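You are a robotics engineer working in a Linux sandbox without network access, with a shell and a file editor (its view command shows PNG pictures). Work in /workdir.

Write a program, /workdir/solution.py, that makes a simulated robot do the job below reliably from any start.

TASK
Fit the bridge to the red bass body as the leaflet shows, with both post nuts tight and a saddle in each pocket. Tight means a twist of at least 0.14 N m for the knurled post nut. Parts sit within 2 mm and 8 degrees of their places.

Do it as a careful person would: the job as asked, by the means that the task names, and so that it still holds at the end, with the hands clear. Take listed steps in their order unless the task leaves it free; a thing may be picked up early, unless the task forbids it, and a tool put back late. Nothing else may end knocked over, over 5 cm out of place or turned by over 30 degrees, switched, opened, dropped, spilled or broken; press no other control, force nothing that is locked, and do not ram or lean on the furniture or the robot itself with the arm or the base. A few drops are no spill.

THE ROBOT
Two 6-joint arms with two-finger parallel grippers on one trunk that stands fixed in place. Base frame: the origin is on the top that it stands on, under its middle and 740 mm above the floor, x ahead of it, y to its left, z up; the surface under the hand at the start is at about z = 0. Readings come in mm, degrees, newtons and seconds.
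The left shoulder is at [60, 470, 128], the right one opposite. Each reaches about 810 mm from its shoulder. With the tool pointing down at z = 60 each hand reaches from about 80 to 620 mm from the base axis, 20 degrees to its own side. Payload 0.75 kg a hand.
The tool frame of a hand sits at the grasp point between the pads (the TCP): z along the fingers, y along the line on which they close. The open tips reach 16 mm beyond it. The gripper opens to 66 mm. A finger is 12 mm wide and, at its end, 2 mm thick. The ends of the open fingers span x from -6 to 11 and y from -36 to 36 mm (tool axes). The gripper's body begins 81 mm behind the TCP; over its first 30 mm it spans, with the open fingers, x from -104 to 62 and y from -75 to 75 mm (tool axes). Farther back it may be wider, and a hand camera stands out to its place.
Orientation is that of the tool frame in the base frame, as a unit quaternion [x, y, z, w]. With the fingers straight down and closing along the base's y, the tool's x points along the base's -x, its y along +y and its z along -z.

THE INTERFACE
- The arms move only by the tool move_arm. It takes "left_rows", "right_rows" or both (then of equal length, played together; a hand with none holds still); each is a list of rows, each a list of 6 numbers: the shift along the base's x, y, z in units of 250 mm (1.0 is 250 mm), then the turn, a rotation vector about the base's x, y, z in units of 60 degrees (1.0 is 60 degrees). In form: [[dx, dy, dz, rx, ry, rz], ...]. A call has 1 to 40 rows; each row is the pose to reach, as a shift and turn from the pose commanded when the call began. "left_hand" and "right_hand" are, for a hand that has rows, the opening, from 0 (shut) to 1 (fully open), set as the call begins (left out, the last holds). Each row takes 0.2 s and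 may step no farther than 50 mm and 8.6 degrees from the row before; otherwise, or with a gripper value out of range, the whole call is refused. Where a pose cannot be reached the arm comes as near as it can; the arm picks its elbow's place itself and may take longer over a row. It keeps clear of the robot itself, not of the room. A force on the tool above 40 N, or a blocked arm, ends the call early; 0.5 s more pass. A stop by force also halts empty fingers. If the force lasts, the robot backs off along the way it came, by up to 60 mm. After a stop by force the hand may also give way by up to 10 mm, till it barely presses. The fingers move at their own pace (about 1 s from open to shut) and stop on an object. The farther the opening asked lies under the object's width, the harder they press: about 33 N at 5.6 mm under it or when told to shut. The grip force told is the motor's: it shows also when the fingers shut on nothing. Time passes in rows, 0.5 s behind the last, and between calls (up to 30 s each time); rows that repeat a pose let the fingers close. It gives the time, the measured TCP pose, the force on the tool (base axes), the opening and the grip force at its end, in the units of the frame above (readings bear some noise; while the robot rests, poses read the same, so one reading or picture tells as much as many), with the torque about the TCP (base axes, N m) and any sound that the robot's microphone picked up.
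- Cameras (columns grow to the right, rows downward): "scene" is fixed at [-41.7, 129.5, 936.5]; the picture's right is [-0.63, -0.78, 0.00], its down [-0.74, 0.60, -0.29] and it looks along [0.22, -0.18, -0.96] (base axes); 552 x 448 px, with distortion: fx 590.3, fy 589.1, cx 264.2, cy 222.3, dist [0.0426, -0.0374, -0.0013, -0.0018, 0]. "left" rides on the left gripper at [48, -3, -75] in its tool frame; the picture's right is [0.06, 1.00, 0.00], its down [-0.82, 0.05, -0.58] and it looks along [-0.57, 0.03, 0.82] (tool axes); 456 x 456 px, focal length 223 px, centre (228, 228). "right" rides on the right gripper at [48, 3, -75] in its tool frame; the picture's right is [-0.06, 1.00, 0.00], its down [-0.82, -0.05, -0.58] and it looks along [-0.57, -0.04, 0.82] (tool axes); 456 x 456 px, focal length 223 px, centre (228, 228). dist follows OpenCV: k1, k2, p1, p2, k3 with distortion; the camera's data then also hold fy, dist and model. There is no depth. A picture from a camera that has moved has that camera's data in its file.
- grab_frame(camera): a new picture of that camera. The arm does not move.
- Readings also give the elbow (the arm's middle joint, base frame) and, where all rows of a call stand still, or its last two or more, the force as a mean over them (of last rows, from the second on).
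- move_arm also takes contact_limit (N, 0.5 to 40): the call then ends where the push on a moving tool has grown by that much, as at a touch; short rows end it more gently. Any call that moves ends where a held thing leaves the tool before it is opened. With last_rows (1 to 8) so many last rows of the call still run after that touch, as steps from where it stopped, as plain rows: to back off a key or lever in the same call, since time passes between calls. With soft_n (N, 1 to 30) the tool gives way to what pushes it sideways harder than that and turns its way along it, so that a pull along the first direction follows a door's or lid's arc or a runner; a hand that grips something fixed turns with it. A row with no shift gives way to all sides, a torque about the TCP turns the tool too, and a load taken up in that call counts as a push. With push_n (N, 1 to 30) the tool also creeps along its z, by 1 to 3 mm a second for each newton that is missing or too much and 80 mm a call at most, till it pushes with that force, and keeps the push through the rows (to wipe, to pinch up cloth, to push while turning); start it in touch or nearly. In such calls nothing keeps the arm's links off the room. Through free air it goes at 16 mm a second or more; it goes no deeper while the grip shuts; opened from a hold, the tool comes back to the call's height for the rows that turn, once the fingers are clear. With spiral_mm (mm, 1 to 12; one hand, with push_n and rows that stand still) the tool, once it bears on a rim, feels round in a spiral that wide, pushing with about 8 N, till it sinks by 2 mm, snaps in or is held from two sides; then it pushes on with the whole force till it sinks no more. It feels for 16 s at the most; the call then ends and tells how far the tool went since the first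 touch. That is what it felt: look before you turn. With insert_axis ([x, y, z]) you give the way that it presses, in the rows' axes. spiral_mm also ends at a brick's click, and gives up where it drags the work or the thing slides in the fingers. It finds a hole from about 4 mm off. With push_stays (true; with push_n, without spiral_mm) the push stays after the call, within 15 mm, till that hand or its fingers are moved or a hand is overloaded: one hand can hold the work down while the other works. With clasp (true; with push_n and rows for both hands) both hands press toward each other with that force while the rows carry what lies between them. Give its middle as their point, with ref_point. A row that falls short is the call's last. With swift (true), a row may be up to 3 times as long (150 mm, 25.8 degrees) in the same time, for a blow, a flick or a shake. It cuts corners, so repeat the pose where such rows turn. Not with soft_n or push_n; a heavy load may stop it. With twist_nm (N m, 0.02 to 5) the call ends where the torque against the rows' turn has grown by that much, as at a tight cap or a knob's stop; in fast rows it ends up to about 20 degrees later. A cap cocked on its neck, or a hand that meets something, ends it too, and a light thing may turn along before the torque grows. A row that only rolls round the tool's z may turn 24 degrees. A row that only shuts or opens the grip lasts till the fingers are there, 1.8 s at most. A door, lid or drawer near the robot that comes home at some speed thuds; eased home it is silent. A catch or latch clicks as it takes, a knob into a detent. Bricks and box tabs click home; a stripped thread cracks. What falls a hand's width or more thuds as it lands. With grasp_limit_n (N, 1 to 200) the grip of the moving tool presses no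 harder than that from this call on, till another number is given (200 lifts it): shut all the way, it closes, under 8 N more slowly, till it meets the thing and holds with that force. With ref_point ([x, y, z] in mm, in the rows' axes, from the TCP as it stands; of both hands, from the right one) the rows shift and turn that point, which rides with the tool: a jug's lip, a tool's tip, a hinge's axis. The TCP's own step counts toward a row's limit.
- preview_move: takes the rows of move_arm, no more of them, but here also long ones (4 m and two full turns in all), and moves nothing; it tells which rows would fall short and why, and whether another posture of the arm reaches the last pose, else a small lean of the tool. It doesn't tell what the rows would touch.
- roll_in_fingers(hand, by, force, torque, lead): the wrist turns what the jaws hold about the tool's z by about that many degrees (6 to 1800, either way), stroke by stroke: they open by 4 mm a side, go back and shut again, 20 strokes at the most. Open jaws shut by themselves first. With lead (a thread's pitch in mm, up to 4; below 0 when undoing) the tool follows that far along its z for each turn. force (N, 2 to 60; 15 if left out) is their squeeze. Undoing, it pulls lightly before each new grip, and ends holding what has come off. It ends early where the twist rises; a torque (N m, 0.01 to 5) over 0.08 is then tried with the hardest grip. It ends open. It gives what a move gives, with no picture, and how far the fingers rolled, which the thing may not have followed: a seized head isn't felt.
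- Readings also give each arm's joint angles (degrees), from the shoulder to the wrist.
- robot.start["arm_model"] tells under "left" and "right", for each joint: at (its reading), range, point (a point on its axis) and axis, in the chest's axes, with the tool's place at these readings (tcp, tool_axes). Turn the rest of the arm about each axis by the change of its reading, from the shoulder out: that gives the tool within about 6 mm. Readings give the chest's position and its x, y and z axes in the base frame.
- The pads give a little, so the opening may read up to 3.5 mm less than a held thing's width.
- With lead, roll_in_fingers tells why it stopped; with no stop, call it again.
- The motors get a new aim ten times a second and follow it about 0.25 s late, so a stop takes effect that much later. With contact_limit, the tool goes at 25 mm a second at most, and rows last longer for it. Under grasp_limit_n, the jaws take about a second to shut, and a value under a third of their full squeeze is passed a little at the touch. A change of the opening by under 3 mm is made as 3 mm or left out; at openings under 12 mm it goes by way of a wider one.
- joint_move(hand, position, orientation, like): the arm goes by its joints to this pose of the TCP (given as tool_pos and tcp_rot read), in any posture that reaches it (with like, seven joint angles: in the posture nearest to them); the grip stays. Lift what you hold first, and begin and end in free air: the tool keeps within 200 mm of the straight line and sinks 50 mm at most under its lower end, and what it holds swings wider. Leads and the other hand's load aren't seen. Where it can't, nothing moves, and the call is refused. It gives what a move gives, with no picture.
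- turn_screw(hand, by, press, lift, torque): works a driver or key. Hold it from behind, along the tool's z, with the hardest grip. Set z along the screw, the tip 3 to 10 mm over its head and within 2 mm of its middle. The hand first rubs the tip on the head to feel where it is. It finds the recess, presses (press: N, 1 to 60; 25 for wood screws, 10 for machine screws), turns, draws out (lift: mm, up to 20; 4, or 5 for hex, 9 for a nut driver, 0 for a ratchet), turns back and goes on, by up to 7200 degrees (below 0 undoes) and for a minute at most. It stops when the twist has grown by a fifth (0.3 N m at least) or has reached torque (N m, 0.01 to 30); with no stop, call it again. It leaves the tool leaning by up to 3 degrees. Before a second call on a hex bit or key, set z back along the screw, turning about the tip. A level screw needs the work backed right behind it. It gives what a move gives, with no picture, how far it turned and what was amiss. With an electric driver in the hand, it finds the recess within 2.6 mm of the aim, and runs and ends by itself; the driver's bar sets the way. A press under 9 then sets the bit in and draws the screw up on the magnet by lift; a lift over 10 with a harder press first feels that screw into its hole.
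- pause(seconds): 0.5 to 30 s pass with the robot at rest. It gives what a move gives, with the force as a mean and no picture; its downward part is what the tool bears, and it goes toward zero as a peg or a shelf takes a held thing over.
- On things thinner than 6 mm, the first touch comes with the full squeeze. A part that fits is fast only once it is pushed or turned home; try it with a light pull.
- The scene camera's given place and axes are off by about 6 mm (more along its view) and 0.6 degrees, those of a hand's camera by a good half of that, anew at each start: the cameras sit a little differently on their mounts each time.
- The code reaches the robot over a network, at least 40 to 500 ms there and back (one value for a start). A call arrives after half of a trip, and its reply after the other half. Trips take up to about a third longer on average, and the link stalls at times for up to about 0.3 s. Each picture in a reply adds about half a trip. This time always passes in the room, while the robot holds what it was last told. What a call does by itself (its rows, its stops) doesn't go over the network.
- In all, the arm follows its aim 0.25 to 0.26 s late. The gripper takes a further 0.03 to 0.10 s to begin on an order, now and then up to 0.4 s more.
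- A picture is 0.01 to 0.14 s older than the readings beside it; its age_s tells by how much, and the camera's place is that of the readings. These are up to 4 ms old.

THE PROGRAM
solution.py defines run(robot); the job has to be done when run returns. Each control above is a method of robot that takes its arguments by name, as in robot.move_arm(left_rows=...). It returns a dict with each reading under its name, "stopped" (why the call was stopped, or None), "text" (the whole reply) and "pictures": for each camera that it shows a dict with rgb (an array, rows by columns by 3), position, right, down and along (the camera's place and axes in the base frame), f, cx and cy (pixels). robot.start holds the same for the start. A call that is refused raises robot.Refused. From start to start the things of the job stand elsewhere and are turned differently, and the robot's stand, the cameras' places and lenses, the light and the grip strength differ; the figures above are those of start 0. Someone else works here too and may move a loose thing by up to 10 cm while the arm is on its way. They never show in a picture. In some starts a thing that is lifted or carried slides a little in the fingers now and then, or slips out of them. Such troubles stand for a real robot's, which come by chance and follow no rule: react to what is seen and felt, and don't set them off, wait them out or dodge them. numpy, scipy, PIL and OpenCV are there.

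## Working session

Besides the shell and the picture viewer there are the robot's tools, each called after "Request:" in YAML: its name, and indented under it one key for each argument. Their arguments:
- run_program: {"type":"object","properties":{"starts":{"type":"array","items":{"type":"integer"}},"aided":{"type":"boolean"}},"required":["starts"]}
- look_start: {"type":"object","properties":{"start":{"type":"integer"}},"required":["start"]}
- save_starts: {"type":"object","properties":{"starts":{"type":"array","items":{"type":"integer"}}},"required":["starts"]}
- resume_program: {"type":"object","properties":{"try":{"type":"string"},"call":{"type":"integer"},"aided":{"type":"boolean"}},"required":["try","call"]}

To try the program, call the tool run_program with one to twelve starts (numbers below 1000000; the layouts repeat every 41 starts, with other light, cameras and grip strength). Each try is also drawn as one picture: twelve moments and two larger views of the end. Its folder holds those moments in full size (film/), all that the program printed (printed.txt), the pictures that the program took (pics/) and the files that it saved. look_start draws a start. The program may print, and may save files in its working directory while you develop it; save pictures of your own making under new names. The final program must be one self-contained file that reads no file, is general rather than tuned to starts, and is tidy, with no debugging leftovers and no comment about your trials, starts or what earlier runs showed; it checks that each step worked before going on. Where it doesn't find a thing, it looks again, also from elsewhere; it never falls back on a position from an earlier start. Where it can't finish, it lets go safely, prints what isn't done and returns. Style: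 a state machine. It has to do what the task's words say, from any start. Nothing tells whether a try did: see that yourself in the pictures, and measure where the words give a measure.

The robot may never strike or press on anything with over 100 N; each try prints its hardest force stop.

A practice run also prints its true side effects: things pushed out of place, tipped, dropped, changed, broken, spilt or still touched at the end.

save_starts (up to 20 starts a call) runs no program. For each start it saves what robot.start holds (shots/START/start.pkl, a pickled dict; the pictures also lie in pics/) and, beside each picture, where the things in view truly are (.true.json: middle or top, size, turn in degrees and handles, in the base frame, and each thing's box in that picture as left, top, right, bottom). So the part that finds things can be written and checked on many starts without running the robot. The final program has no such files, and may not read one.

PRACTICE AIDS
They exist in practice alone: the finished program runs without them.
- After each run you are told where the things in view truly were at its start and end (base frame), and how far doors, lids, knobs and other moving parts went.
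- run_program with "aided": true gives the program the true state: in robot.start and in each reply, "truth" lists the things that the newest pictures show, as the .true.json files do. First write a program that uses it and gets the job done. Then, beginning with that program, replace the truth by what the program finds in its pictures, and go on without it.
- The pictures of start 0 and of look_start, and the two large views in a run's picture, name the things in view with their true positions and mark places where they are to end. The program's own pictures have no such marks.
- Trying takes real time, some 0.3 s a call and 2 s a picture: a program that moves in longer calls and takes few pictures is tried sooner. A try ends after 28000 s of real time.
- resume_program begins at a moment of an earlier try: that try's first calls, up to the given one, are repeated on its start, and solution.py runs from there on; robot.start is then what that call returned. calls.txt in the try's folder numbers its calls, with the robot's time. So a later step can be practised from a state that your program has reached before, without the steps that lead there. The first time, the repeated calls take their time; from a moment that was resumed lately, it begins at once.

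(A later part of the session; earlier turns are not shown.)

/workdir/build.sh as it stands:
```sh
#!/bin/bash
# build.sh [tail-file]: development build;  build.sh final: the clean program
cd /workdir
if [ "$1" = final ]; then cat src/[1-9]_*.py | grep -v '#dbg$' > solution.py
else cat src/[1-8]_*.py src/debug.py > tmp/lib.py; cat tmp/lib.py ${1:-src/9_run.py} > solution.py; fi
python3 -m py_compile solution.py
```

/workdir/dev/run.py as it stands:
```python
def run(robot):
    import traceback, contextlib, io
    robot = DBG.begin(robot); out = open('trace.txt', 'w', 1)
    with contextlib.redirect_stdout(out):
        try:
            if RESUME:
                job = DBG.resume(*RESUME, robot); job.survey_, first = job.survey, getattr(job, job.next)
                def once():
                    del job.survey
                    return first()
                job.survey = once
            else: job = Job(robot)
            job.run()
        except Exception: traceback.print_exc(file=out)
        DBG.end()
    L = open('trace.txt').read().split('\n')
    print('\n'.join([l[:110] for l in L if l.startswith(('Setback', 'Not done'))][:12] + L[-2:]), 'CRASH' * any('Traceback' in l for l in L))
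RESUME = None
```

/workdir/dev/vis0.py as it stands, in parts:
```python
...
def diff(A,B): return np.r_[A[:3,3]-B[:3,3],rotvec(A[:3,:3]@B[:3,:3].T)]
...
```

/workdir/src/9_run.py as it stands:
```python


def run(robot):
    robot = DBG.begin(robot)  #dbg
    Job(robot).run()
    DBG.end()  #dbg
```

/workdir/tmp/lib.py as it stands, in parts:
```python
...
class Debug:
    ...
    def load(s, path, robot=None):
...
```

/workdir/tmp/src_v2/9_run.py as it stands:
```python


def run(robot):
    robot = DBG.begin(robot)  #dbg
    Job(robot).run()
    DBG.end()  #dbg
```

View /workdir/start0/pics/000_scene.png

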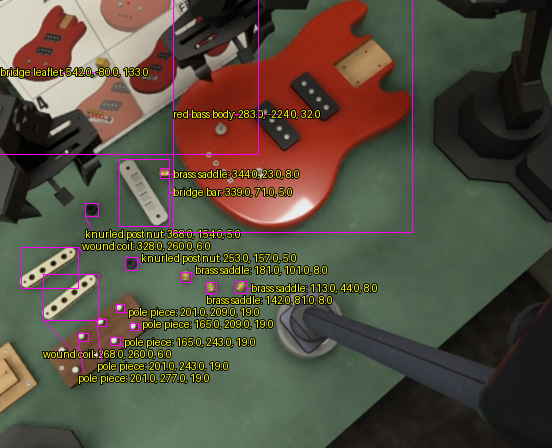

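```bash
cd /workdir && cat shots/0/pics/000_scene.true.json | head -c 3000; echo; ls runs/025_start23 runs/025_start23/film; sed -n 1,140p runs/025_start23/trace.txt | cut -c1-210
```

```text
{"time_s": 0.0, "things": [{"name": "bridge bar", "centre": [339.0, 71.0, 5.0], "size": [28.0, 126.0, 10.0], "yaw": -96.0, "tilt": 0, "foot_top_z": [0.0, 10.0], "box": [119, 159, 169, 226]}, {"name": "brass saddle", "centre": [142.0, 81.0, 8.0], "size": [12.0, 14.0, 15.0], "yaw": -114.0, "tilt": 0, "foot_top_z": [0.0, 15.0], "box": [206, 282, 216, 293]}, {"name": "brass saddle", "centre": [181.0, 101.0, 8.0], "size": [12.0, 14.0, 15.0], "yaw": 51.0, "tilt": 0, "foot_top_z": [0.0, 15.0], "box": [181, 272, 191, 282]}, {"name": "brass saddle", "centre": [113.0, 44.0, 8.0], "size": [12.0, 14.0, 15.0], "yaw": -169.0, "tilt": 0, "foot_top_z": [0.0, 15.0], "box": [235, 281, 247, 293]}, {"name": "brass saddle", "centre": [344.0, 23.0, 8.0], "size": [12.0, 14.0, 15.0], "yaw": -37.0, "tilt": 0, "foot_top_z": [0.0, 15.0], "box": [160, 168, 169, 178]}, {"name": "knurled post nut", "centre": [368.0, 154.0, 5.0], "size": [18.0, 18.0, 9.0], "yaw": -127.0, "tilt": 0, "foot_top_z": [0.0, 9.0], "box": [85, 203, 98, 216]}, {"name": "knurled post nut", "centre": [253.0, 157.0, 5.0], "size": [18.0, 18.0, 9.0], "yaw": 169.0, "tilt": 0, "foot_top_z": [0.0, 9.0], "box": [125, 257, 137, 270]}, {"name": "red bass body", "centre": [283.0, -224.0, 32.0], "size": [439.0, 307.0, 65.0], "yaw": -90.0, "tilt": 0, "foot_top_z": [0.0, 65.0], "box": [173, -1, 412, 232]}, {"name": "wound coil", "centre": [328.0, 260.0, 6.0], "size": [95.0, 19.0, 12.0], "yaw": -93.0, "tilt": 0, "foot_top_z": [0.0, 12.0], "box": [21, 247, 78, 288]}, {"name": "pole piece", "centre": [201.0, 209.0, 19.0], "size": [10.0, 10.0, 22.0], "yaw":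 90.0, "tilt": 0, "foot_top_z": [8.0, 30.0], "box": [116, 304, 124, 312]}, {"name": "wound coil", "centre": [268.0, 260.0, 6.0], "size": [95.0, 19.0, 12.0], "yaw": -88.0, "tilt": 0, "foot_top_z": [0.0, 12.0], "box": [43, 274, 98, 320]}, {"name": "bridge leaflet", "centre": [542.0, -80.0, 133.0], "size": [420.0, 193.0, 265.0], "yaw": -90.0, "tilt": 0, "foot_top_z": [0.0, 265.0], "box": [-28, -15, 258, 154]}, {"name": "pole piece", "centre": [201.0, 243.0, 19.0], "size": [10.0, 10.0, 22.0], "yaw": 90.0, "tilt": 0, "foot_top_z": [8.0, 30.0], "box": [97, 319, 106, 326]}, {"name": "pole piece", "centre": [165.0, 209.0, 19.0], "size": [10.0, 10.0, 22.0], "yaw": 90.0, "tilt": 0, "foot_top_z": [8.0, 30.0], "box": [130, 323, 138, 330]}, {"name": "pole piece", "centre": [201.0, 277.0, 19.0], "size": [10.0, 10.0, 22.0], "yaw": 90.0, "tilt": 0, "foot_top_z": [8.0, 30.0], "box": [78, 333, 88, 341]}, {"name": "pole piece", "centre": [165.0, 243.0, 19.0], "size": [10.0, 10.0, 22.0], "yaw": 90.0, "tilt": 0, "foot_top_z": [8.0, 30.0], "box": [110, 337, 120, 345]}]}
runs/025_start23:
calls.txt
ck
dbg
film
film.png
log.pkl
pics
printed.txt
solution.py
terrain.png
trace.txt

runs/025_start23/film:
00_0s.png
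01_46s.png
02_107s.png
03_180s.png
04_271s.png
05_388s.png
06_618s.png
07_855s.png
08_1064s.png
09_1247s.png
10_1552s.png
11_1769s.png
#0 == survey 
#9 fingers right 109 0.99 [ 3.32  0.02 -2.53]
#9 fingers right 105 0.95 [ 2.03  0.05 -3.7 ]
#9 fingers right 110 1.0 [ 1.98  0.02 -3.7 ]
#9 fingers right 110 1.0 [ 1.96  0.04 -3.66]
#9 body right 176 1.0 [267.88 -79.86   5.68   2.28   2.42   0.72]
#9 body right 128 1.0 [285.83 -90.4    0.6    0.38   0.3    0.74]
#18 fingers left 107 0.97 [1.13 0.24 0.97]
#18 fingers left 102 0.93 [1.44 0.29 0.4 ]
#18 fingers left 109 0.99 [1.52 0.27 0.18]
#18 fingers left 110 1.0 [1.57 0.28 0.08]
#21 body right 176 1.0 [288.4  -95.9    0.32   0.12   0.27  -1.23]
#23 body right 176 1.0 [290.29 -94.99   0.41   0.41  -0.09  -1.34]
#25 body right 144 1.0 [289.22 -96.18   0.02   0.04   0.19  -1.27]
#28 body left 156 0.89 [287.46 -78.59  -5.15   1.66  -0.23   1.9 ]
#30 body left 150 0.85 [280.09 -92.84  -0.65   0.19   0.36  -0.15]
#32 body left 111 0.85 [285.39 -91.59   0.6    0.13  -0.12  -0.38]
left errors [-0.04 -0.16 -0.08  1.23 -1.39 -2.14  0.04 -0.11  0.87 -0.01 -0.02 -0.11  0.02 -0.06  0.01]
right errors [ 0.81  0.51 -0.22 -3.31  0.42  1.87 -0.04  0.11 -0.17  0.01  0.01 -0.   -0.17 -0.03  0.01]
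body [283.88 -92.26  -0.41] parts [('saddle', 373, 85, 0), ('saddle', 26, 93, 0), ('saddle', 76, 41, 0), ('nut', 147, 145, 0), ('nut', 174, 37, 0), ('saddle', 359, 147, 0), ('bar', 273, 69, 30)]
chi [('rbo', 0.5), ('rbo', 1.1), ('rbo', 1.4), ('rbo', 0.9), ('rbo', 0.7), ('lbo', 1.3), ('lbo', 1.5)]
#38 == choose 
#38 == approach 0
#38 plan bar right 1.2 True [275.37  70.87  17.7    0.     0.    29.63]
#41 measure bar 242 0.98 [271.52  69.4    0.06   0.13  -0.06  30.26] 
#41 plan bar right 1.0 True [274.11  70.9   17.76  -0.    -0.    30.26]
#41 == grasp 0
#43 measure bar 239 0.96 [271.09  68.71  -0.08   0.23   0.13  30.35] 
#44   land [-0.2   1.67  5.03  0.33 -0.13 -0.15]
#45   land [ 0.39 -1.07 -1.34 -0.07  0.01  0.03]
#46   land [-0.22 -0.06 -0.96  0.18 -0.04  0.15]
#47 measure bar 236 0.95 [271.28  69.03   0.08   0.31  -0.01  30.24] 
#47 grasp off [-0.55  0.11 -1.11  0.13  0.12  0.25]
#48   land [-0.2  -0.18 -0.61 -0.21  0.08 -0.02]
#49 measure bar 231 0.93 [271.41  68.62   0.09   0.34   0.01  30.29] 
#49 grasp off [-0.17 -0.36 -0.62 -0.14 -0.17 -0.07]
#52 in hand 211 0.91 change [-0.03 -0.11  0.08 -0.55 -0.28 -0.1 ] at [ 2.75 -0.11 17.17] width 27.8
#52 == fit_bar 0
#54 in hand 199 0.86 change [ 0.03 -0.02 -0.01 -0.03 -0.08 -0.  ] at [ 2.77 -0.13 17.16] width 27.8
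#54 site 99 1.0 [-0.85 -0.    0.27  0.24  0.08  0.04]
#54 part from place [ 0.19 -1.65 31.2  -0.71  0.19 -0.05] ('TRUE', [283.0, -91.0, 84.0], -90.0, 1)
#56   land [ 0.84  1.51  1.32  0.23 -0.21  0.17]
#57   land [ 0.84  0.19  0.42  0.12 -0.1   0.06]
#58 in hand 201 0.87 change [-0.    0.01 -0.    0.    0.01 -0.02] at [ 2.77 -0.12 17.16] width 27.8
#58 site 86 0.99 [ 0.25 -0.1  -0.06  0.05  0.01 -0.09]
#58 part from place [ 0.68  0.17 21.75  0.31 -0.01  0.17] ('TRUE', [284.0, -89.0, 74.0], -90.0, 0)
#60 in hand 207 0.9 change [-0.03 -0.02  0.01  0.14 -0.26 -0.03] at [ 2.74 -0.14 17.16] width 27.8
#60 site 83 0.99 [-0.39  0.02  0.1   0.06  0.02  0.1 ]
#60 part from place [-0.5  -0.99 15.73 -0.05 -0.39 -0.06] ('TRUE', [282.0, -90.0, 68.0], -90.0, 0)
#62 in hand 195 0.84 change [-0.02 -0.01 -0.05  0.06 -0.08 -0.06] at [ 2.72 -0.15 17.11] width 27.8
#62 site 72 1.0 [ 0.04 -0.32 -0.02  0.01  0.03 -0.08]
#62 part from place [-0.42 -0.33 -0.06  0.07 -0.07  0.1 ] ('TRUE', [283.0, -90.0, 52.0], -90.0, 0)
#64 == inspect 0
#65 site 97 1.0 [ 0.2   0.13 -0.11  0.22  0.1   0.14]
#65 fitted bar 218 0.88 [-0.35 -0.18 -0.28  0.45 -0.12  0.11] ('TRUE', [283.0, -90.0, 52.0], -90.0, 0)
#65 == choose 0
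#65 == approach 1
#65 plan nut right 0.1 True [174.29  37.02  17.7    0.     0.     0.  ]
#67 measure nut 65 0.88 [172.78  36.27   0.14  -0.02   0.02   0.  ] 
#67 plan nut right 0.1 True [173.28  36.27  17.84   0.    -0.     0.  ]
#67 == grasp 1
#69 measure nut 68 0.92 [172.74  36.04   0.17   0.01   0.07   0.  ] 
#70   land [ 0.37  0.71  3.03  0.28 -0.09  0.07]
#71   land [-0.1  -0.2   0.86 -0.17 -0.1   0.07]
#72 measure nut 59 0.8 [172.62  36.     0.22  -0.01   0.08   0.  ] 
#72 grasp off [ 0.02  0.16  0.81 -0.17  0.1   0.07]
#75 in hand 41 0.85 change [-0.17 -0.15  0.49 -0.12  0.6   0.  ] at [ 0.38 -0.15 19.  ] width 16.5
#75 == start_nut 1
#78 in hand 41 0.85 change [-0.04 -0.03  0.09  0.12 -0.02 -0.  ] at [ 0.34 -0.18 19.09] width 16.5
#78 site 91 0.98 [ 0.    0.31  0.25 -0.07  0.13 -0.14]
#78 part from place [   0.04   -1.57   24.26    0.84    0.36 -139.47] ('TRUE', [333.0, -91.0, 87.0], -152.0, 1)
#80   land [-1.35  0.46  0.04  0.07  0.02 -0.04]
#81   land [ 1.52 -0.66 -0.27  0.06  0.04 -0.04]
#82   land [0.24 1.86 0.32 0.06 0.02 0.09]
#83 in hand 43 0.9 change [-0.    0.02 -0.01  0.16 -0.19 -0.  ] at [ 0.34 -0.16 19.08] width 16.5
#83 site 79 0.98 [ 0.14 -0.04  0.12 -0.05  0.02  0.03]
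#83 part from place [   0.21    1.89   11.37    0.35    0.42 -139.41] ('TRUE', [333.0, -87.0, 74.0], -152.0, 1)
#84 pressed [-0.12 -0.03  5.37  0.21  0.09  0.12]
#86 turned [-0.11  0.5   4.03] pulled [-2.21 -1.04  0.24 -0.73  0.46  0.06] 16.5
#87 == screw 1
#89 site 88 0.92 [-2.73 -0.76  0.35  0.11  0.07  0.31]
#89 fitted nut 59 0.8 [ 0.01 -0.15  4.28  0.01 -0.   -0.  ] ('TRUE', [330.0, -90.0, 67.0], -127.0, 0)
#89 centre [-2.61 -0.66  6.17  0.57  0.3   0.  ]
#91 site 84 0.89 [ 0.    0.12  0.28  0.19  0.05 -0.01]
#91 fitted nut 64 0.86 [ 0.   -0.12  4.34  0.01 -0.01  0.  ] ('TRUE', [330.0, -90.0, 67.0], -127.0, 0)
#91 centre [ 0.38 -0.48 -2.13  0.14  0.23  0.  ]
#93 site 83 0.88 [ 0.39 -0.01  0.29  0.13 -0.01 -0.02]
#93 fitted nut 54 0.73 [ 0.02 -0.19  4.37  0.01 -0.   -0.  ] ('TRUE', [330.0, -90.0, 67.0], -127.0, 0)
#93 centre [ 0.1   0.01 -0.5   0.1   0.13  0.  ]
   #95 move_arm {'twist_nm': 0.1} stopped: None | 
#96 == screw 1
#98 site 85 0.91 [-0.21 -0.1   0.55  0.15  0.02 -0.01]
#98 fitted nut 61 0.82 [-0.04 -0.12  3.29  0.   -0.    0.  ] ('TRUE', [330.0, -90.0, 66.0], -101.0, 0)
#98 centre [-0.64  0.99 -1.08 -0.08  0.05 -0.  ]
   #100 move_arm {'twist_nm': 0.1} stopped: None | 
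#101 == screw 1
#103 site 81 0.88 [-0.33 -0.26  0.38  0.25 -0.05  0.16]
#103 fitted nut 67 0.91 [-0.06 -0.11  2.42  0.   -0.01 -0.  ] ('TRUE', [330.0, -91.0, 65.0], -71.0, 0)
#103 centre [-0.43  1.8  -2.26 -0.02  0.06 -0.  ]
#105 site 86 0.9 [-0.4  -0.17  0.48  0.14  0.02 -0.  ]
#105 fitted nut 61 0.82 [-0.05 -0.12  2.38  0.01 -0.   -0.  ] ('TRUE', [330.0, -91.0, 65.0], -71.0, 0)
#105 centre [ 0.5  -0.13  0.11 -0.13 -0.19  0.  ]
   #107 move_arm {'twist_nm': 0.1} stopped: None | 
#108 == screw 1
#110 site 83 0.9 [ 0.26  0.16  0.42  0.07 -0.03  0.03]
#110 fitted nut 60 0.81 [ 0.06 -0.15  1.68  0.    0.    0.  ] ('TRUE', [330.0, -91.0, 64.0], -44.0, 0)
#110 centre [-1.08  0.53 -0.21 -0.29 -0.34  0.  ]
#112 site 86 0.91 [-0.04 -0.04  0.62  0.19  0.   -0.09]
#112 fitted nut 65 0.88 [-0.   -0.09  1.63  0.    0.    0.  ] ('TRUE', [330.0, -91.0, 64.0], -44.0, 0)
#112 centre [-0.53  0.31 -0.43  0.01 -0.11 -0.  ]
   #114 move_arm {'twist_nm': 0.1} stopped: None | 
#115 == screw 1
#117 site 82 0.88 [0.08 0.15 0.36 0.16 0.   0.07]
#117 fitted nut 60 0.81 [-0.04 -0.07  0.74  0.   -0.   -0.  ] ('TRUE', [330.0, -91.0, 63.0], -17.0, 0)
#117 centre [ 0.74  1.18 -2.26  0.16  0.4   0.  ]
#119 site 83 0.86 [-0.15 -0.2   0.43  0.15  0.04 -0.02]
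#119 fitted nut 65 0.88 [-0.08 -0.13  0.49  0.   -0.01  0.  ] ('TRUE', [330.0, -91.0, 63.0], -17.0, 0)
#119 centre [-0.02 -0.81 -1.32 -0.01  0.2  -0.  ]
   #121 move_arm {'twist_nm': 0.1} stopped: None | 
#122 == screw 1
#124 site 82 0.9 [-0.61 -0.35  0.53  0.05  0.08  0.12]
#124 fitted nut 61 0.82 [-0.02 -0.09 -0.11  0.01 -0.   -0.  ] ('TRUE', [329.0, -91.0, 62.0], 9.0, 0)
#124 centre [-1.47 -0.29 -0.17  0.06  0.13  0.  ]
#126 site 87 0.91 [ 0.04  0.08  0.55  0.14  0.05 -0.04]
#126 fitted nut 64 0.86 [-0.1  -0.16 -0.44  0.01 -0.01  0.  ] ('TRUE', [329.0, -91.0, 62.0], 9.0, 0)
#126 centre [ 0.9  -0.81 -1.3   0.18  0.36  0.  ]
   #128 move_arm {'twist_nm': 0.1} stopped: stopped in row 24 (right hand): the torque grew by the amount asked; the commanded pose is now the measured one | 
#129 == tighten 1
#131 site 94 0.85 [-1.33 -1.25 -0.16  0.81  0.07  0.34]
#131 fitted nut 59 0.8 [-0.01  0.15 -0.15 -0.   -0.    0.  ] ('TRUE', [328.0, -92.0, 62.0], 160.0, 0)
#131 centre [-3.42 -1.15  0.97 -0.11 -1.86  0.  ]
#133 site 83 0.82 [-0.36 -0.03 -0.03  0.75  0.09 -0.  ]
#133 fitted nut 54 0.74 [-0.11  0.18 -0.05 -0.   -0.01  0.  ] ('TRUE', [328.0, -92.0, 62.0], 160.0, 0)
#133 centre [-0.04  0.6  -1.9   1.11 -0.54 -0.01]
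#135 site 84 0.81 [ 0.3   0.18 -0.26  0.88  0.06  0.01]
#135 fitted nut 60 0.81 [ 0.01  0.14 -0.18 -0.   -0.    0.  ] ('TRUE', [328.0, -92.0, 62.0], 160.0, 0)
#135 centre [-1.12 -1.3  -0.96  0.65 -0.86 -0.  ]
#138 tight 0.15 0.09 0.16 16.5 ('TRUE', [328.0, -92.0, 62.0], 159.0, 0)
#139 tight 0.14 0.09 0.15 16.5 ('TRUE', [328.0, -92.0, 62.0], 156.0, 0)
#140 tight 0.16 0.09 0.2 16.5 ('TRUE', [328.0, -92.0, 62.0], 154.0, 0)
```

```bash
cd /workdir && for s in 23 34 17 28 4 7; do echo "== $s"; grep -h "tight \|== tighten" runs/025_start$s/trace.txt | awk '{ if ($2=="==") printf "\n  "; else printf "%s(%s) ", $5, $(NF-1)}' | tr -d ','; echo; done; cat runs/025_start23/printed.txt | head -40; tail -5 runs/025_start23/calls.txt
```

```text
== 23

  0.16(159.0) 0.15(156.0) 0.2(154.0) 0.24(152.0) 0.21(151.0) 0.2(151.0) 0.15(151.0) 0.15(151.0) 0.12(151.0) 0.05(151.0) 0.06(151.0) 0.12(151.0) 0.18(150.0) 0.22(150.0) 0.2(150.0) 0.21(150.0) 0.19(150.0) 0.21(149.0) 0.12(149.0) 0.09(149.0) 0.04(149.0) 
  0.17(-79.0) 0.13(-79.0) 0.06(-79.0) 0.28(-79.0) 0.27(-79.0) 0.25(-80.0) 0.19(-80.0) 0.2(-80.0) 0.23(-80.0) 0.21(-80.0) 0.12(-80.0) 0.13(-80.0) 0.19(-80.0) 0.22(-80.0) 20(2.7) 20(12.1) 
== 34

  0.14(58.0) 0.09(58.0) 0.09(58.0) 0.03(58.0) 0.06(58.0) 0.11(58.0) 0.14(58.0) 0.26(58.0) 0.15(58.0) 0.18(58.0) 0.16(57.0) 0.1(57.0) 0.1(57.0) 0.05(57.0) 0.01(57.0) 0.14(57.0) 0.11(57.0) 0.22(57.0) 0.14(57.0) 0.21(57.0) 0.22(57.0) 
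  0.23(57.0) 0.15(56.0) 0.15(56.0) 0.12(56.0) 0.12(56.0) 0.04(56.0) 0.12(56.0) 0.11(56.0) 0.17(56.0) 0.24(56.0) 0.19(56.0) 0.12(56.0) 0.17(55.0) 0.12(55.0) 
  0.18(-61.0) 0.26(-64.0) 0.24(-65.0) 0.19(-65.0) 0.19(-65.0) 0.18(-65.0) 0.07(-65.0) 0.12(-65.0) 0.07(-65.0) 0.13(-65.0) 0.2(-65.0) 0.2(-66.0) 0.17(-66.0) 0.16(-66.0) 0.19(-66.0) 0.19(-66.0) 0.11(-66.0) 0.11(-66.0) 0.06(-66.0) 0.09(-66.0) 0.13(-67.0) 
  0.16(-67.0) 0.23(-67.0) 0.26(-67.0) 0.29(-67.0) 0.21(-67.0) 0.26(-67.0) 0.18(-67.0) 0.17(-68.0) 0.08(-68.0) 0.13(-68.0) 0.18(-68.0) 0.13(-68.0) 0.22(-68.0) 0.25(-68.0) 
== 17

  0.18(141.0) 0.23(141.0) 0.18(141.0) 0.14(141.0) 0.09(141.0) 0.01(141.0) 0.15(140.0) 0.21(140.0) 0.25(140.0) 0.2(140.0) 0.12(140.0) 0.18(140.0) 0.12(140.0) 0.11(140.0) 0.05(140.0) 0.04(140.0) 0.08(140.0) 0.16(140.0) 0.11(139.0) 0.2(139.0) 0.16(139.0) 
  
  0.29(139.0) 0.19(139.0) 0.16(138.0) 0.18(138.0) 0.11(138.0) 0.1(138.0) 0.16(138.0) 0.22(138.0) 0.2(138.0) 0.21(138.0) 0.24(138.0) 0.26(138.0) 0.18(138.0) 0.2(138.0) 0.16(138.0) 0.09(138.0) 
  0.05(-83.0) 0.08(-83.0) 0.07(-83.0) 0.02(-83.0) 0.01(-83.0) 0.08(-83.0) 0.15(-83.0) 0.19(-84.0) 0.18(-84.0) 0.17(-85.0) 0.1(-85.0) 0.09(-85.0) 0.02(-85.0) 0.0(-85.0) 0.02(-85.0) 0.03(-85.0) 0.15(-85.0) 0.26(-85.0) 0.27(-85.0) 0.31(-85.0) 0.12(-86.0) 
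  0.15(-86.0) 0.14(-86.0) 0.1(-86.0) 0.07(-86.0) 0.04(-86.0) 0.05(-86.0) 0.11(-86.0) 0.24(-86.0) 0.22(-87.0) 0.23(-87.0) 0.3(-87.0) 0.24(-87.0) 0.2(-87.0) 0.18(-87.0) 0.09(-87.0) 0.06(-87.0) 0.03(-87.0) 0.27(-87.0) 0.29(-88.0) 
== 28

  0.15(-95.0) 0.22(-95.0) 0.16(-96.0) 0.15(-96.0) 0.12(-96.0) 0.1(-96.0) 0.14(-96.0) 0.07(-96.0) 0.08(-96.0) 0.09(-96.0) 0.14(-96.0) 0.14(-97.0) 0.13(-97.0) 0.16(-97.0) 0.16(-97.0) 0.12(-97.0) 0.07(-97.0) 0.01(-97.0) 0.07(-97.0) 0.06(-97.0) 0.12(-97.0) 
  0.14(-97.0) 0.18(-97.0) 0.15(-97.0) 0.18(-97.0) 0.17(-97.0) 0.11(-97.0) 0.11(-97.0) 0.06(-97.0) 0.05(-97.0) 0.05(-97.0) 0.18(-97.0) 0.17(-98.0) 0.12(-98.0) 0.15(-98.0) 0.11(-98.0) 0.02(-98.0) 0.07(-98.0) 0.09(-98.0) 0.11(-98.0) 0.09(-98.0) 
  
  0.11(-98.0) 0.11(-98.0) 0.17(-98.0) 0.17(-98.0) 0.13(-98.0) 0.12(-98.0) 0.12(-98.0) 0.09(-98.0) 0.07(-98.0) 0.07(-98.0) 0.1(-99.0) 0.15(-99.0) 0.22(-99.0) 0.15(-99.0) 0.13(-100.0) 0.12(-100.0) 0.06(-100.0) 0.06(-100.0) 0.08(-100.0) 0.02(-100.0) 0.06(-100.0) 
  0.17(-15.0) 0.18(-15.0) 0.21(-16.0) 0.2(-16.0) 0.16(-16.0) 0.14(-16.0) 0.13(-16.0) 0.09(-16.0) 0.07(-16.0) 0.14(-16.0) 0.17(-16.0) 0.14(-16.0) 0.2(-16.0) 0.17(-17.0) 0.16(-17.0) 0.13(-17.0) 0.07(-17.0) 0.08(-17.0) 0.06(-17.0) 0.05(-17.0) 0.11(-17.0) 
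  0.11(-17.0) 0.17(-17.0) 0.18(-17.0) 0.19(-17.0) 0.15(-18.0) 0.11(-18.0) 0.14(-18.0) 0.08(-18.0) 0.06(-18.0) 0.04(-18.0) 0.08(-18.0) 0.17(-18.0) 0.18(-18.0) 0.21(-18.0) 0.13(-18.0) 0.11(-19.0) 
== 4

  0.13(53.0) 0.14(53.0) 0.11(53.0) 0.07(53.0) 0.15(53.0) 0.19(53.0) 0.2(53.0) 0.23(53.0) 0.32(53.0) 0.22(52.0) 0.19(52.0) 0.13(52.0) 0.09(52.0) 0.06(52.0) 0.13(52.0) 0.11(52.0) 0.25(52.0) 0.23(51.0) 0.24(51.0) 0.19(51.0) 0.19(51.0) 
  0.21(51.0) 0.16(51.0) 0.19(50.0) 0.14(50.0) 0.13(50.0) 0.07(50.0) 0.16(50.0) 0.21(50.0) 0.23(50.0) 0.28(50.0) 0.27(50.0) 0.19(49.0) 0.21(49.0) 0.15(49.0) 
  0.23(64.0) 0.13(64.0) 0.11(64.0) 0.1(64.0) 0.07(64.0) 0.19(64.0) 0.19(64.0) 0.22(63.0) 0.23(62.0) 0.25(62.0) 0.18(61.0) 0.25(61.0) 0.16(61.0) 0.07(61.0) 0.11(61.0) 
== 7

  0.17(67.0) 0.17(67.0) 0.04(67.0) 0.06(67.0) 0.05(67.0) 0.11(67.0) 0.18(67.0) 0.19(67.0) 0.22(66.0) 0.2(66.0) 0.17(66.0) 0.12(66.0) 0.14(66.0) 0.11(66.0) 0.08(66.0) 0.1(66.0) 0.15(66.0) 0.18(66.0) 0.24(65.0) 0.24(65.0) 0.22(65.0) 
  0.24(65.0) 0.21(65.0) 0.19(65.0) 0.15(64.0) 0.1(64.0) 0.09(64.0) 0.08(64.0) 0.15(64.0) 0.18(64.0) 0.2(64.0) 0.25(64.0) 0.25(64.0) 0.2(64.0) 0.15(63.0) 
  0.08(-67.0) 0.09(-67.0) 0.05(-67.0) 0.14(-67.0) 0.16(-67.0) 0.2(-69.0) 0.28(-70.0) 0.26(-71.0) 0.3(-72.0) 0.22(-72.0) 0.21(-72.0) 0.12(-72.0) 0.11(-72.0) 0.03(-72.0) 0.07(-72.0) 0.21(-72.0) 0.21(-72.0) 0.31(-73.0) 0.27(-73.0) 
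Setback: the nut is not where it was
Setback: the saddle is not where it was
calls 518 real s 1407 cpu 163
 
514 1757.9 s move_arm
515 1758.0 s grab_frame
516 1764.9 s move_arm
517 1765.0 s grab_frame
518 1769.2 s move_arm
```

```bash
cd /workdir && grep -h "Setback" runs/025_start*/trace.txt | sort | uniq -c | sort -rn; sed -n '/== approach 3/,/== approach 4/p' runs/025_start23/trace.txt | cut -c1-200
```

```text
     20 Setback: the saddle is not where it was
      3 Setback: the nut is not where it was
      1 Setback: the saddle does not stay put
      1 Setback: the right arm: stopped in row 5 (right hand): the force on the tool passed its limit at 40 N (the readings are from after the stop); the commanded pose is now the measured one
      1 Setback: the fingers do not get round the saddle
      1 Setback: the body is not where it was
      1 Setback: the body is not in sight
#292 == approach 3
#292 plan saddle left 8.0 False [361.35 146.82  20.7    0.     0.     0.  ]
#295 measure saddle 92 0.8 [360.65 147.94   0.27  -0.08  -0.65 116.58] 
#295 plan saddle left 8.6 False [362.84 149.    20.97   0.     0.    26.58]
#297 measure saddle 89 0.99 [360.62 147.78   0.35  -0.57  -1.24 116.19] 
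#297 plan saddle left 8.4 False [362.75 148.81  21.05  -0.     0.    26.2 ]
#297 == grasp 3
#299 measure saddle 83 0.92 [360.97 148.23   0.13  -0.67  -1.67 115.79] 
#300   land [ 0.95 -0.06  0.88 -0.22 -0.05  0.01]
#301   land [-1.07  0.32 -2.88  0.26  0.43  0.15]
#302   land [ 0.43  0.13  1.17 -0.11 -0.02  0.15]
#303 measure saddle 89 0.99 [360.75 147.72   1.07  -0.58  -1.53 115.64] 
#303 grasp off [ 0.86 -0.3   0.22 -0.11 -0.03  0.3 ]
#306 in hand 39 1.0 change [-1.07  0.09  1.83  0.02 -0.48  0.02] at [ 2.14  0.09 22.75] width 12.8
#306 == set_down 3
#306 spot 1.5 [260.  40. 120.]
#308 in hand 35 0.9 change [-0.24  0.05  0.64  0.18  0.25 -0.27] at [ 1.89  0.14 23.39] width 12.8
#312 == approach 3
#312 plan saddle right 0.5 True [260.98  37.03  20.7    0.     0.   -59.72]
#315 new saddle [350.21  71.48   0.  ]
#315 measure saddle 0 0.0 [260.19  39.96  -0.02  -0.     0.   118.97] 
Setback: the saddle is not where it was
#315 == recover 3
#317 == retrace 3
#323 fallen saddle [(0.46, 38), (0.48, 36), (0.53, 42), (0.53, 34)]
#323 rummage saddle 42 0.53 [ 355.97   69.28    6.03 -117.56   18.54  117.14]
#325 fallen saddle [(0.95, 71), (0.65, 45), (0.78, 57), (0.72, 47)]
#325 fallen saddle [(0.38, 25), (0.39, 31), (0.38, 33), (0.41, 30)]
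#325 rummage saddle 71 0.95 [350.1   71.    -0.89  -0.05  -0.29 156.99]
#325 rummage saddle 25 0.38 [341.34  67.64   0.13  -0.03  -0.   106.88]
#327 fallen saddle [(0.55, 63), (0.53, 58), (0.62, 63), (0.8, 70)]
#327 fallen saddle [(0.85, 98), (0.53, 61), (0.89, 90), (0.64, 65)]
#327 fallen saddle [(0.46, 53), (0.41, 49), (0.37, 43), (0.5, 50)]
#327 fallen saddle [(0.45, 52), (0.51, 52), (0.49, 56), (0.51, 52)]
#327 rummage saddle 98 0.85 [372.11  85.3   -0.93   0.26  -0.11  27.06]
#327 rummage saddle 70 0.8 [347.38  66.04  14.07  34.16 166.74  39.23]
#327 rummage saddle 52 0.51 [349.6   68.46   5.76  51.8   91.39  91.54]
#327 rummage saddle 53 0.46 [378.38  87.91  -0.39   0.25   0.08  19.05]
#329 fallen saddle [(0.94, 108), (0.85, 86), (0.84, 85), (0.78, 79)]
#329 fallen saddle [(0.97, 112), (0.61, 73), (0.96, 97), (0.53, 54)]
#329 fallen saddle [(0.55, 63), (0.55, 65), (0.57, 58), (0.61, 62)]
#329 rummage saddle 112 0.97 [372.49  84.85  -0.32   0.05  -0.11  24.21]
#329 rummage saddle 108 0.94 [351.16  71.37  -1.13   0.13  -0.1  -23.13]
#329 rummage saddle 62 0.61 [354.11  77.58  14.93 138.09  71.28  16.81]
#329 == choose 3
#329 == approach 3
#329 plan saddle left 10.2 False [352.71  71.48  20.7    0.     0.     0.  ]
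#332 measure saddle 98 0.85 [351.9   71.13   0.84   0.04  -0.17 -22.22] 
#332 plan saddle left 12.0 False [352.82  73.45  21.54   0.    -0.    67.78]
#334 measure saddle 81 0.9 [351.95  71.     1.51   0.42  -0.46 -23.85] 
#334 plan saddle left 10.9 False [352.89  73.25  22.21  -0.     0.    66.15]
#334 == grasp 3
#336 measure saddle 83 0.92 [351.87  70.71   1.83   0.57  -0.53 -23.92] 
#337   land [ 0.75  1.12 -1.6   0.18  0.02  0.12]
#338   land [-2.17 -0.18 -3.18  0.02  0.05  0.04]
#339   land [ 0.43 -0.38  0.43 -0.01 -0.11 -0.13]
#340 measure saddle 78 0.87 [351.86  70.96   1.56   0.63  -0.63 -23.99] 
#340 grasp off [-0.39  0.66  0.69 -0.11  0.03 -0.06]
#343 in hand 29 0.88 change [-1.12 -0.    1.57  0.06 -1.73 -0.09] at [ 0.94 -0.   22.96] width 12.8
#343 == set_down 3
#343 spot 1.1 [260.  40. -30.]
#345 in hand 34 1.0 change [-0.16 -0.    0.32 -0.04  0.25  0.06] at [ 0.78 -0.   23.28] width 12.8
#349 == approach 3
#349 plan saddle right 0.4 True [262.59  37.95  20.7    0.     0.   -30.16]
#352 measure saddle 86 0.96 [257.81  37.76  -0.76   0.04  -0.05 149.39] 
#352 plan saddle right 0.3 True [259.96  36.48  19.94   0.    -0.   -30.61]
#352 == grasp 3
#354 measure saddle 90 1.0 [257.81  37.56  -0.99   0.11  -0.07 149.73] 
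#355   land [-0.07 -0.12  0.86  0.78 -0.26  0.07]
#356   land [-0.21 -0.95 -1.3  -0.01 -0.08  0.18]
#357   land [-1.2   0.45  0.67  0.14 -0.01  0.02]
#358 measure saddle 89 0.99 [257.89  37.69  -0.85   0.19  -0.06 150.18] 
#358 grasp off [-1.27  0.38  0.52  0.12 -0.06 -0.43]
#359   land [ 0.13 -2.93 -2.44 -0.44  0.14 -0.05]
#360   land [-0.01  2.63  3.69  0.56 -0.11  0.05]
#361   land [ 1.   -0.9  -1.45 -0.02 -0.08 -0.17]
#362 measure saddle 90 1.0 [257.78  37.48  -0.8    0.29  -0.12 149.43] 
#362 grasp off [ 1.3   0.02 -1.5   0.02  0.08  0.59]
#363   land [-1.18  1.45 -0.13  0.26 -0.04 -0.01]
#364   land [-0.33 -1.39 -2.49 -0.53  0.15 -0.16]
#365   land [ 0.85 -0.16  0.8  -0.01 -0.09  0.31]
#366 measure saddle 89 0.99 [258.    37.66  -0.83   0.16   0.07 149.85] 
#366 grasp off [ 0.71 -0.01  0.83  0.04  0.08 -0.11]
#369 in hand 47 1.0 change [ 0.09 -0.13  0.04 -0.2   0.29 -0.21] at [ 3.33 -0.13 21.56] width 10.8
#369 == fit_saddle 3
#371 in hand 47 1.0 change [-0.13  0.    0.3   0.02  0.32 -0.1 ] at [ 3.2  -0.13 21.86] width 10.8
#371 site 149 0.92 [-0.17  0.2   0.1   0.54 -0.03 -0.24]
#371 part from place [   0.26    1.53   22.24   -1.8     0.19 -179.62] ('TRUE', [304.0, -94.0, 84.0], -89.0, 1)
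#373   land [-0.62  0.13  0.92  0.04  0.25 -0.09]
#374 in hand 46 0.98 change [ 0.03 -0.03  0.02 -0.13  0.08  0.19] at [ 3.23 -0.16 21.89] width 10.8
#374 site 141 0.91 [-0.16 -0.11  0.26  0.65  0.    0.04]
#374 part from place [ -0.56   0.24   7.79   0.46  -2.14 179.55] ('TRUE', [303.0, -96.0, 70.0], -89.0, 0)
#375 pressed [0.24 0.63 1.08 0.18 0.11 0.09]
#377 == inspect 3
#378 site 159 0.91 [ 0.04  0.26  0.19  0.72 -0.06  0.1 ]
#378 fitted saddle 70 1.0 [ 0.04  0.03 -1.58 -0.25  0.63  0.4 ] ('TRUE', [304.0, -96.0, 60.0], -88.0, 0)
#378 == choose 3
#378 == approach 4
```

```bash
cd /workdir && ./build.sh dev/run.py; cat > tmp/t1.py <<'E'
import pickle,re,numpy as np
from scipy.spatial.transform import Rotation as R
np.set_printoptions(precision=2,suppress=True,linewidth=220)
for s in (23,34,17,28,4,7):
    d='/workdir/runs/025_start%d'%s; st,log,_=pickle.load(open(d+'/log.pkl','rb')); tr=open(d+'/trace.txt').read()
    ns=[int(x) for x in re.findall(r'#(\d+) tight ',tr)]
    seqs=np.split(ns,np.nonzero(np.diff(ns)>1)[0]+1)
    for q in seqs:
        out=[]
        for n in [q[0]-2,q[0]-1]+list(q)+[q[-1]+1]:
            o=log[n-1][2]; side='left' if 'left_rows' in log[n-1][1] else 'right'
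            z=R.from_quat(o[side+'_tcp_rot']).as_matrix()[:,2]
            out.append(-np.dot(z,o[side+'_wrist_torque']))
        o=log[q[3]-1][2]; out=np.array(out)
        print(s,side,'grip',o[side+'_gripper_force'],'free',out[:2],'end',out[-1:], 'mean',out[2:-1].mean().round(3),'max3',np.convolve(out[2:-1],np.ones(3)/3,'valid').max().round(3),'tilt',np.degrees(np.arccos(-z[2])).round(1))
E
python3 tmp/t1.py; python3 - <<'E'
import pickle
st,log,_=pickle.load(open('/workdir/runs/025_start28/log.pkl','rb'))
print(log[170][2]['text'])
E
```

```text
23 right grip 32.4 free [-0.01  0.01] end [0.02] mean 0.151 max3 0.222 tilt 3.0
23 right grip 33.1 free [ 0.02 -0.01] end [0.03] mean 0.178 max3 0.25 tilt 4.1
clock: 543.3
left_tool_pos: [425.8, 4.8, 74.9]
left_tcp_rot: [0.669, 0.743, -0.021, 0.031]
left_wrist_force: [10.4, -13.9, 6.6]
left_mean force: [6.01, -7.91, 5.17]
left_wrist_torque: [0.19, 0.28, 0.14]
left_width: 16.7
left_gripper_force: 21.9
left_joint angles: [51.2, 54.6, 0.0, 31.4, 1.7, 90.1, -32.7]
left_elbow: [234.9, 252.0, 253.0]
right_tool_pos: [320.5, -402.6, 289.1]
right_tcp_rot: [-0.01, 1.0, 0.005, -0.002]
right_wrist_force: [0.1, -0.2, 0.5]
right_mean force: [0.38, -0.3, 0.13]
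right_wrist_torque: [0.01, -0.03, 0.0]
right_width: 66.0
right_gripper_force: 0.0
right_joint angles: [14.1, -16.0, 0.0, 95.2, 0.6, 100.9, 13.0]
right_elbow: [35.1, -476.1, 433.0]
left joints allow a turn about the tool's z of: [140.0, -200.0]
chest position: [-0.1, 0.1, 128.0]
chest axes: [[1.0, 0.0, 0.0001], [0.0, 1.0, 0.0], [-0.0001, 0.0, 1.0]]Traceback (most recent call last):
  File "/workdir/tmp/t1.py", line 12, in <module>
    z=R.from_quat(o[side+'_tcp_rot']).as_matrix()[:,2]
                  ~^^^^^^^^^^^^^^^^^
KeyError: 'right_tcp_rot'
```

```bash
cd /workdir && sed -i 's/            o=log\[n-1\]\[2\]; side=/            if log[n-1][0]!="move_arm": out.append(np.nan); continue\n            o=log[n-1][2]; side=/' tmp/t1.py && python3 tmp/t1.py; python3 - <<'E'
import pickle
for s in range(40):
    st=pickle.load(open('/workdir/shots/%d/start.pkl'%s,'rb'))
    if s==0: print([k for k in st]); print(st['text'][:1500])
E
```

```text
23 right grip 32.4 free [-0.01  0.01] end [0.02] mean 0.151 max3 0.222 tilt 3.0
23 right grip 33.1 free [ 0.02 -0.01] end [0.03] mean 0.178 max3 0.25 tilt 4.1
['stopped', 'text', 'clock', 'left_tool_pos', 'left_tcp_rot', 'left_wrist_force', 'left_wrist_torque', 'left_width', 'left_gripper_force', 'left_joint angles', 'left_elbow', 'right_tool_pos', 'right_tcp_rot', 'right_wrist_force', 'right_wrist_torque', 'right_width', 'right_gripper_force', 'right_joint angles', 'right_elbow', 'chest position', 'chest axes', 'pictures', 'arm_model']
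clock: 0.0
left_tool_pos: [312.7, 163.8, 224.1]
left_tcp_rot: [0.002, 1.0, 0.006, -0.005]
left_wrist_force: [0.9, 0.4, 0.8]
left_wrist_torque: [-0.01, 0.0, 0.03]
left_width: 66.0
left_gripper_force: 0.1
left_joint angles: [50.5, 8.0, 0.0, 80.7, 0.0, 92.3, 50.2]
left_elbow: [124.0, 391.9, 416.9]
right_tool_pos: [332.2, -117.5, 224.1]
right_tcp_rot: [-0.003, 1.0, -0.005, -0.005]
right_wrist_force: [0.2, 0.1, 0.1]
right_wrist_torque: [-0.02, -0.02, 0.03]
right_width: 66.0
right_gripper_force: 0.2
right_joint angles: [52.3, 18.1, 0.0, 66.4, 0.1, 96.4, 52.0]
right_elbow: [151.9, -351.8, 395.0]
chest position: [0.1, -0.2, 128.1]
chest axes: [[1.0, 0.0004, 0.0], [-0.0004, 1.0, 0.0], [0.0, 0.0, 1.0]]Traceback (most recent call last):
  File "/workdir/tmp/t1.py", line 15, in <module>
    o=log[q[3]-1][2]; out=np.array(out)
          ~^^^
IndexError: index 3 is out of bounds for axis 0 with size 1
```

```bash
cd /workdir && sed -i 's/    for q in seqs:/    for q in [q for q in seqs if len(q)>5]:/' tmp/t1.py && python3 tmp/t1.py
```

```text
23 right grip 32.4 free [-0.01  0.01] end [0.02] mean 0.151 max3 0.222 tilt 3.0
23 right grip 33.1 free [ 0.02 -0.01] end [0.03] mean 0.178 max3 0.25 tilt 4.1
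34 right grip 25.9 free [-0.01  0.01] end [-0.01] mean 0.131 max3 0.199 tilt 0.9
34 right grip 25.9 free [0.   0.04] end [0.02] mean 0.14 max3 0.188 tilt 2.8
34 right grip 25.7 free [0.01 0.03] end [0.05] mean 0.149 max3 0.221 tilt 2.1
34 right grip 26.5 free [-0.   -0.08] end [-0.01] mean 0.193 max3 0.256 tilt 2.2
17 right grip 33.0 free [0.04 0.01] end [0.04] mean 0.137 max3 0.201 tilt 3.5
17 right grip 33.2 free [0.04 0.02] end [0.05] mean 0.18 max3 0.228 tilt 4.3
17 right grip 32.8 free [-0.03 -0.02] end [0.03] mean 0.117 max3 0.286 tilt 2.0
17 right grip 33.3 free [0.02 0.01] end [-0.] mean 0.153 max3 0.245 tilt 3.8
28 left grip 22.4 free [0.04 0.01] end [0.05] mean 0.116 max3 0.187 tilt 4.8
28 left grip 21.5 free [0.01 0.04] end [0.02] mean 0.109 max3 0.157 tilt 2.1
28 left grip 22.0 free [0.03 0.02] end [0.] mean 0.11 max3 0.176 tilt 1.6
28 left grip 22.6 free [ 0.03 -0.02] end [0.06] mean 0.134 max3 0.196 tilt 3.3
28 left grip 21.8 free [0.02 0.02] end [0.02] mean 0.136 max3 0.19 tilt 1.7
4 right grip 31.9 free [-0.01  0.01] end [-0.01] mean 0.168 max3 0.254 tilt 2.1
4 right grip 32.3 free [ 0.04 -0.02] end [0.01] mean 0.185 max3 0.26 tilt 1.4
4 right grip 32.1 free [0.01 0.05] end [0.] mean 0.167 max3 0.235 tilt 2.7
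7 right grip 33.4 free [0.02 0.06] end [0.03] mean 0.15 max3 0.232 tilt 1.3
7 right grip 32.7 free [0.03 0.02] end [0.02] mean 0.174 max3 0.233 tilt 1.1
7 right grip 33.0 free [-0.01 -0.01] end [0.01] mean 0.176 max3 0.283 tilt 1.9
```

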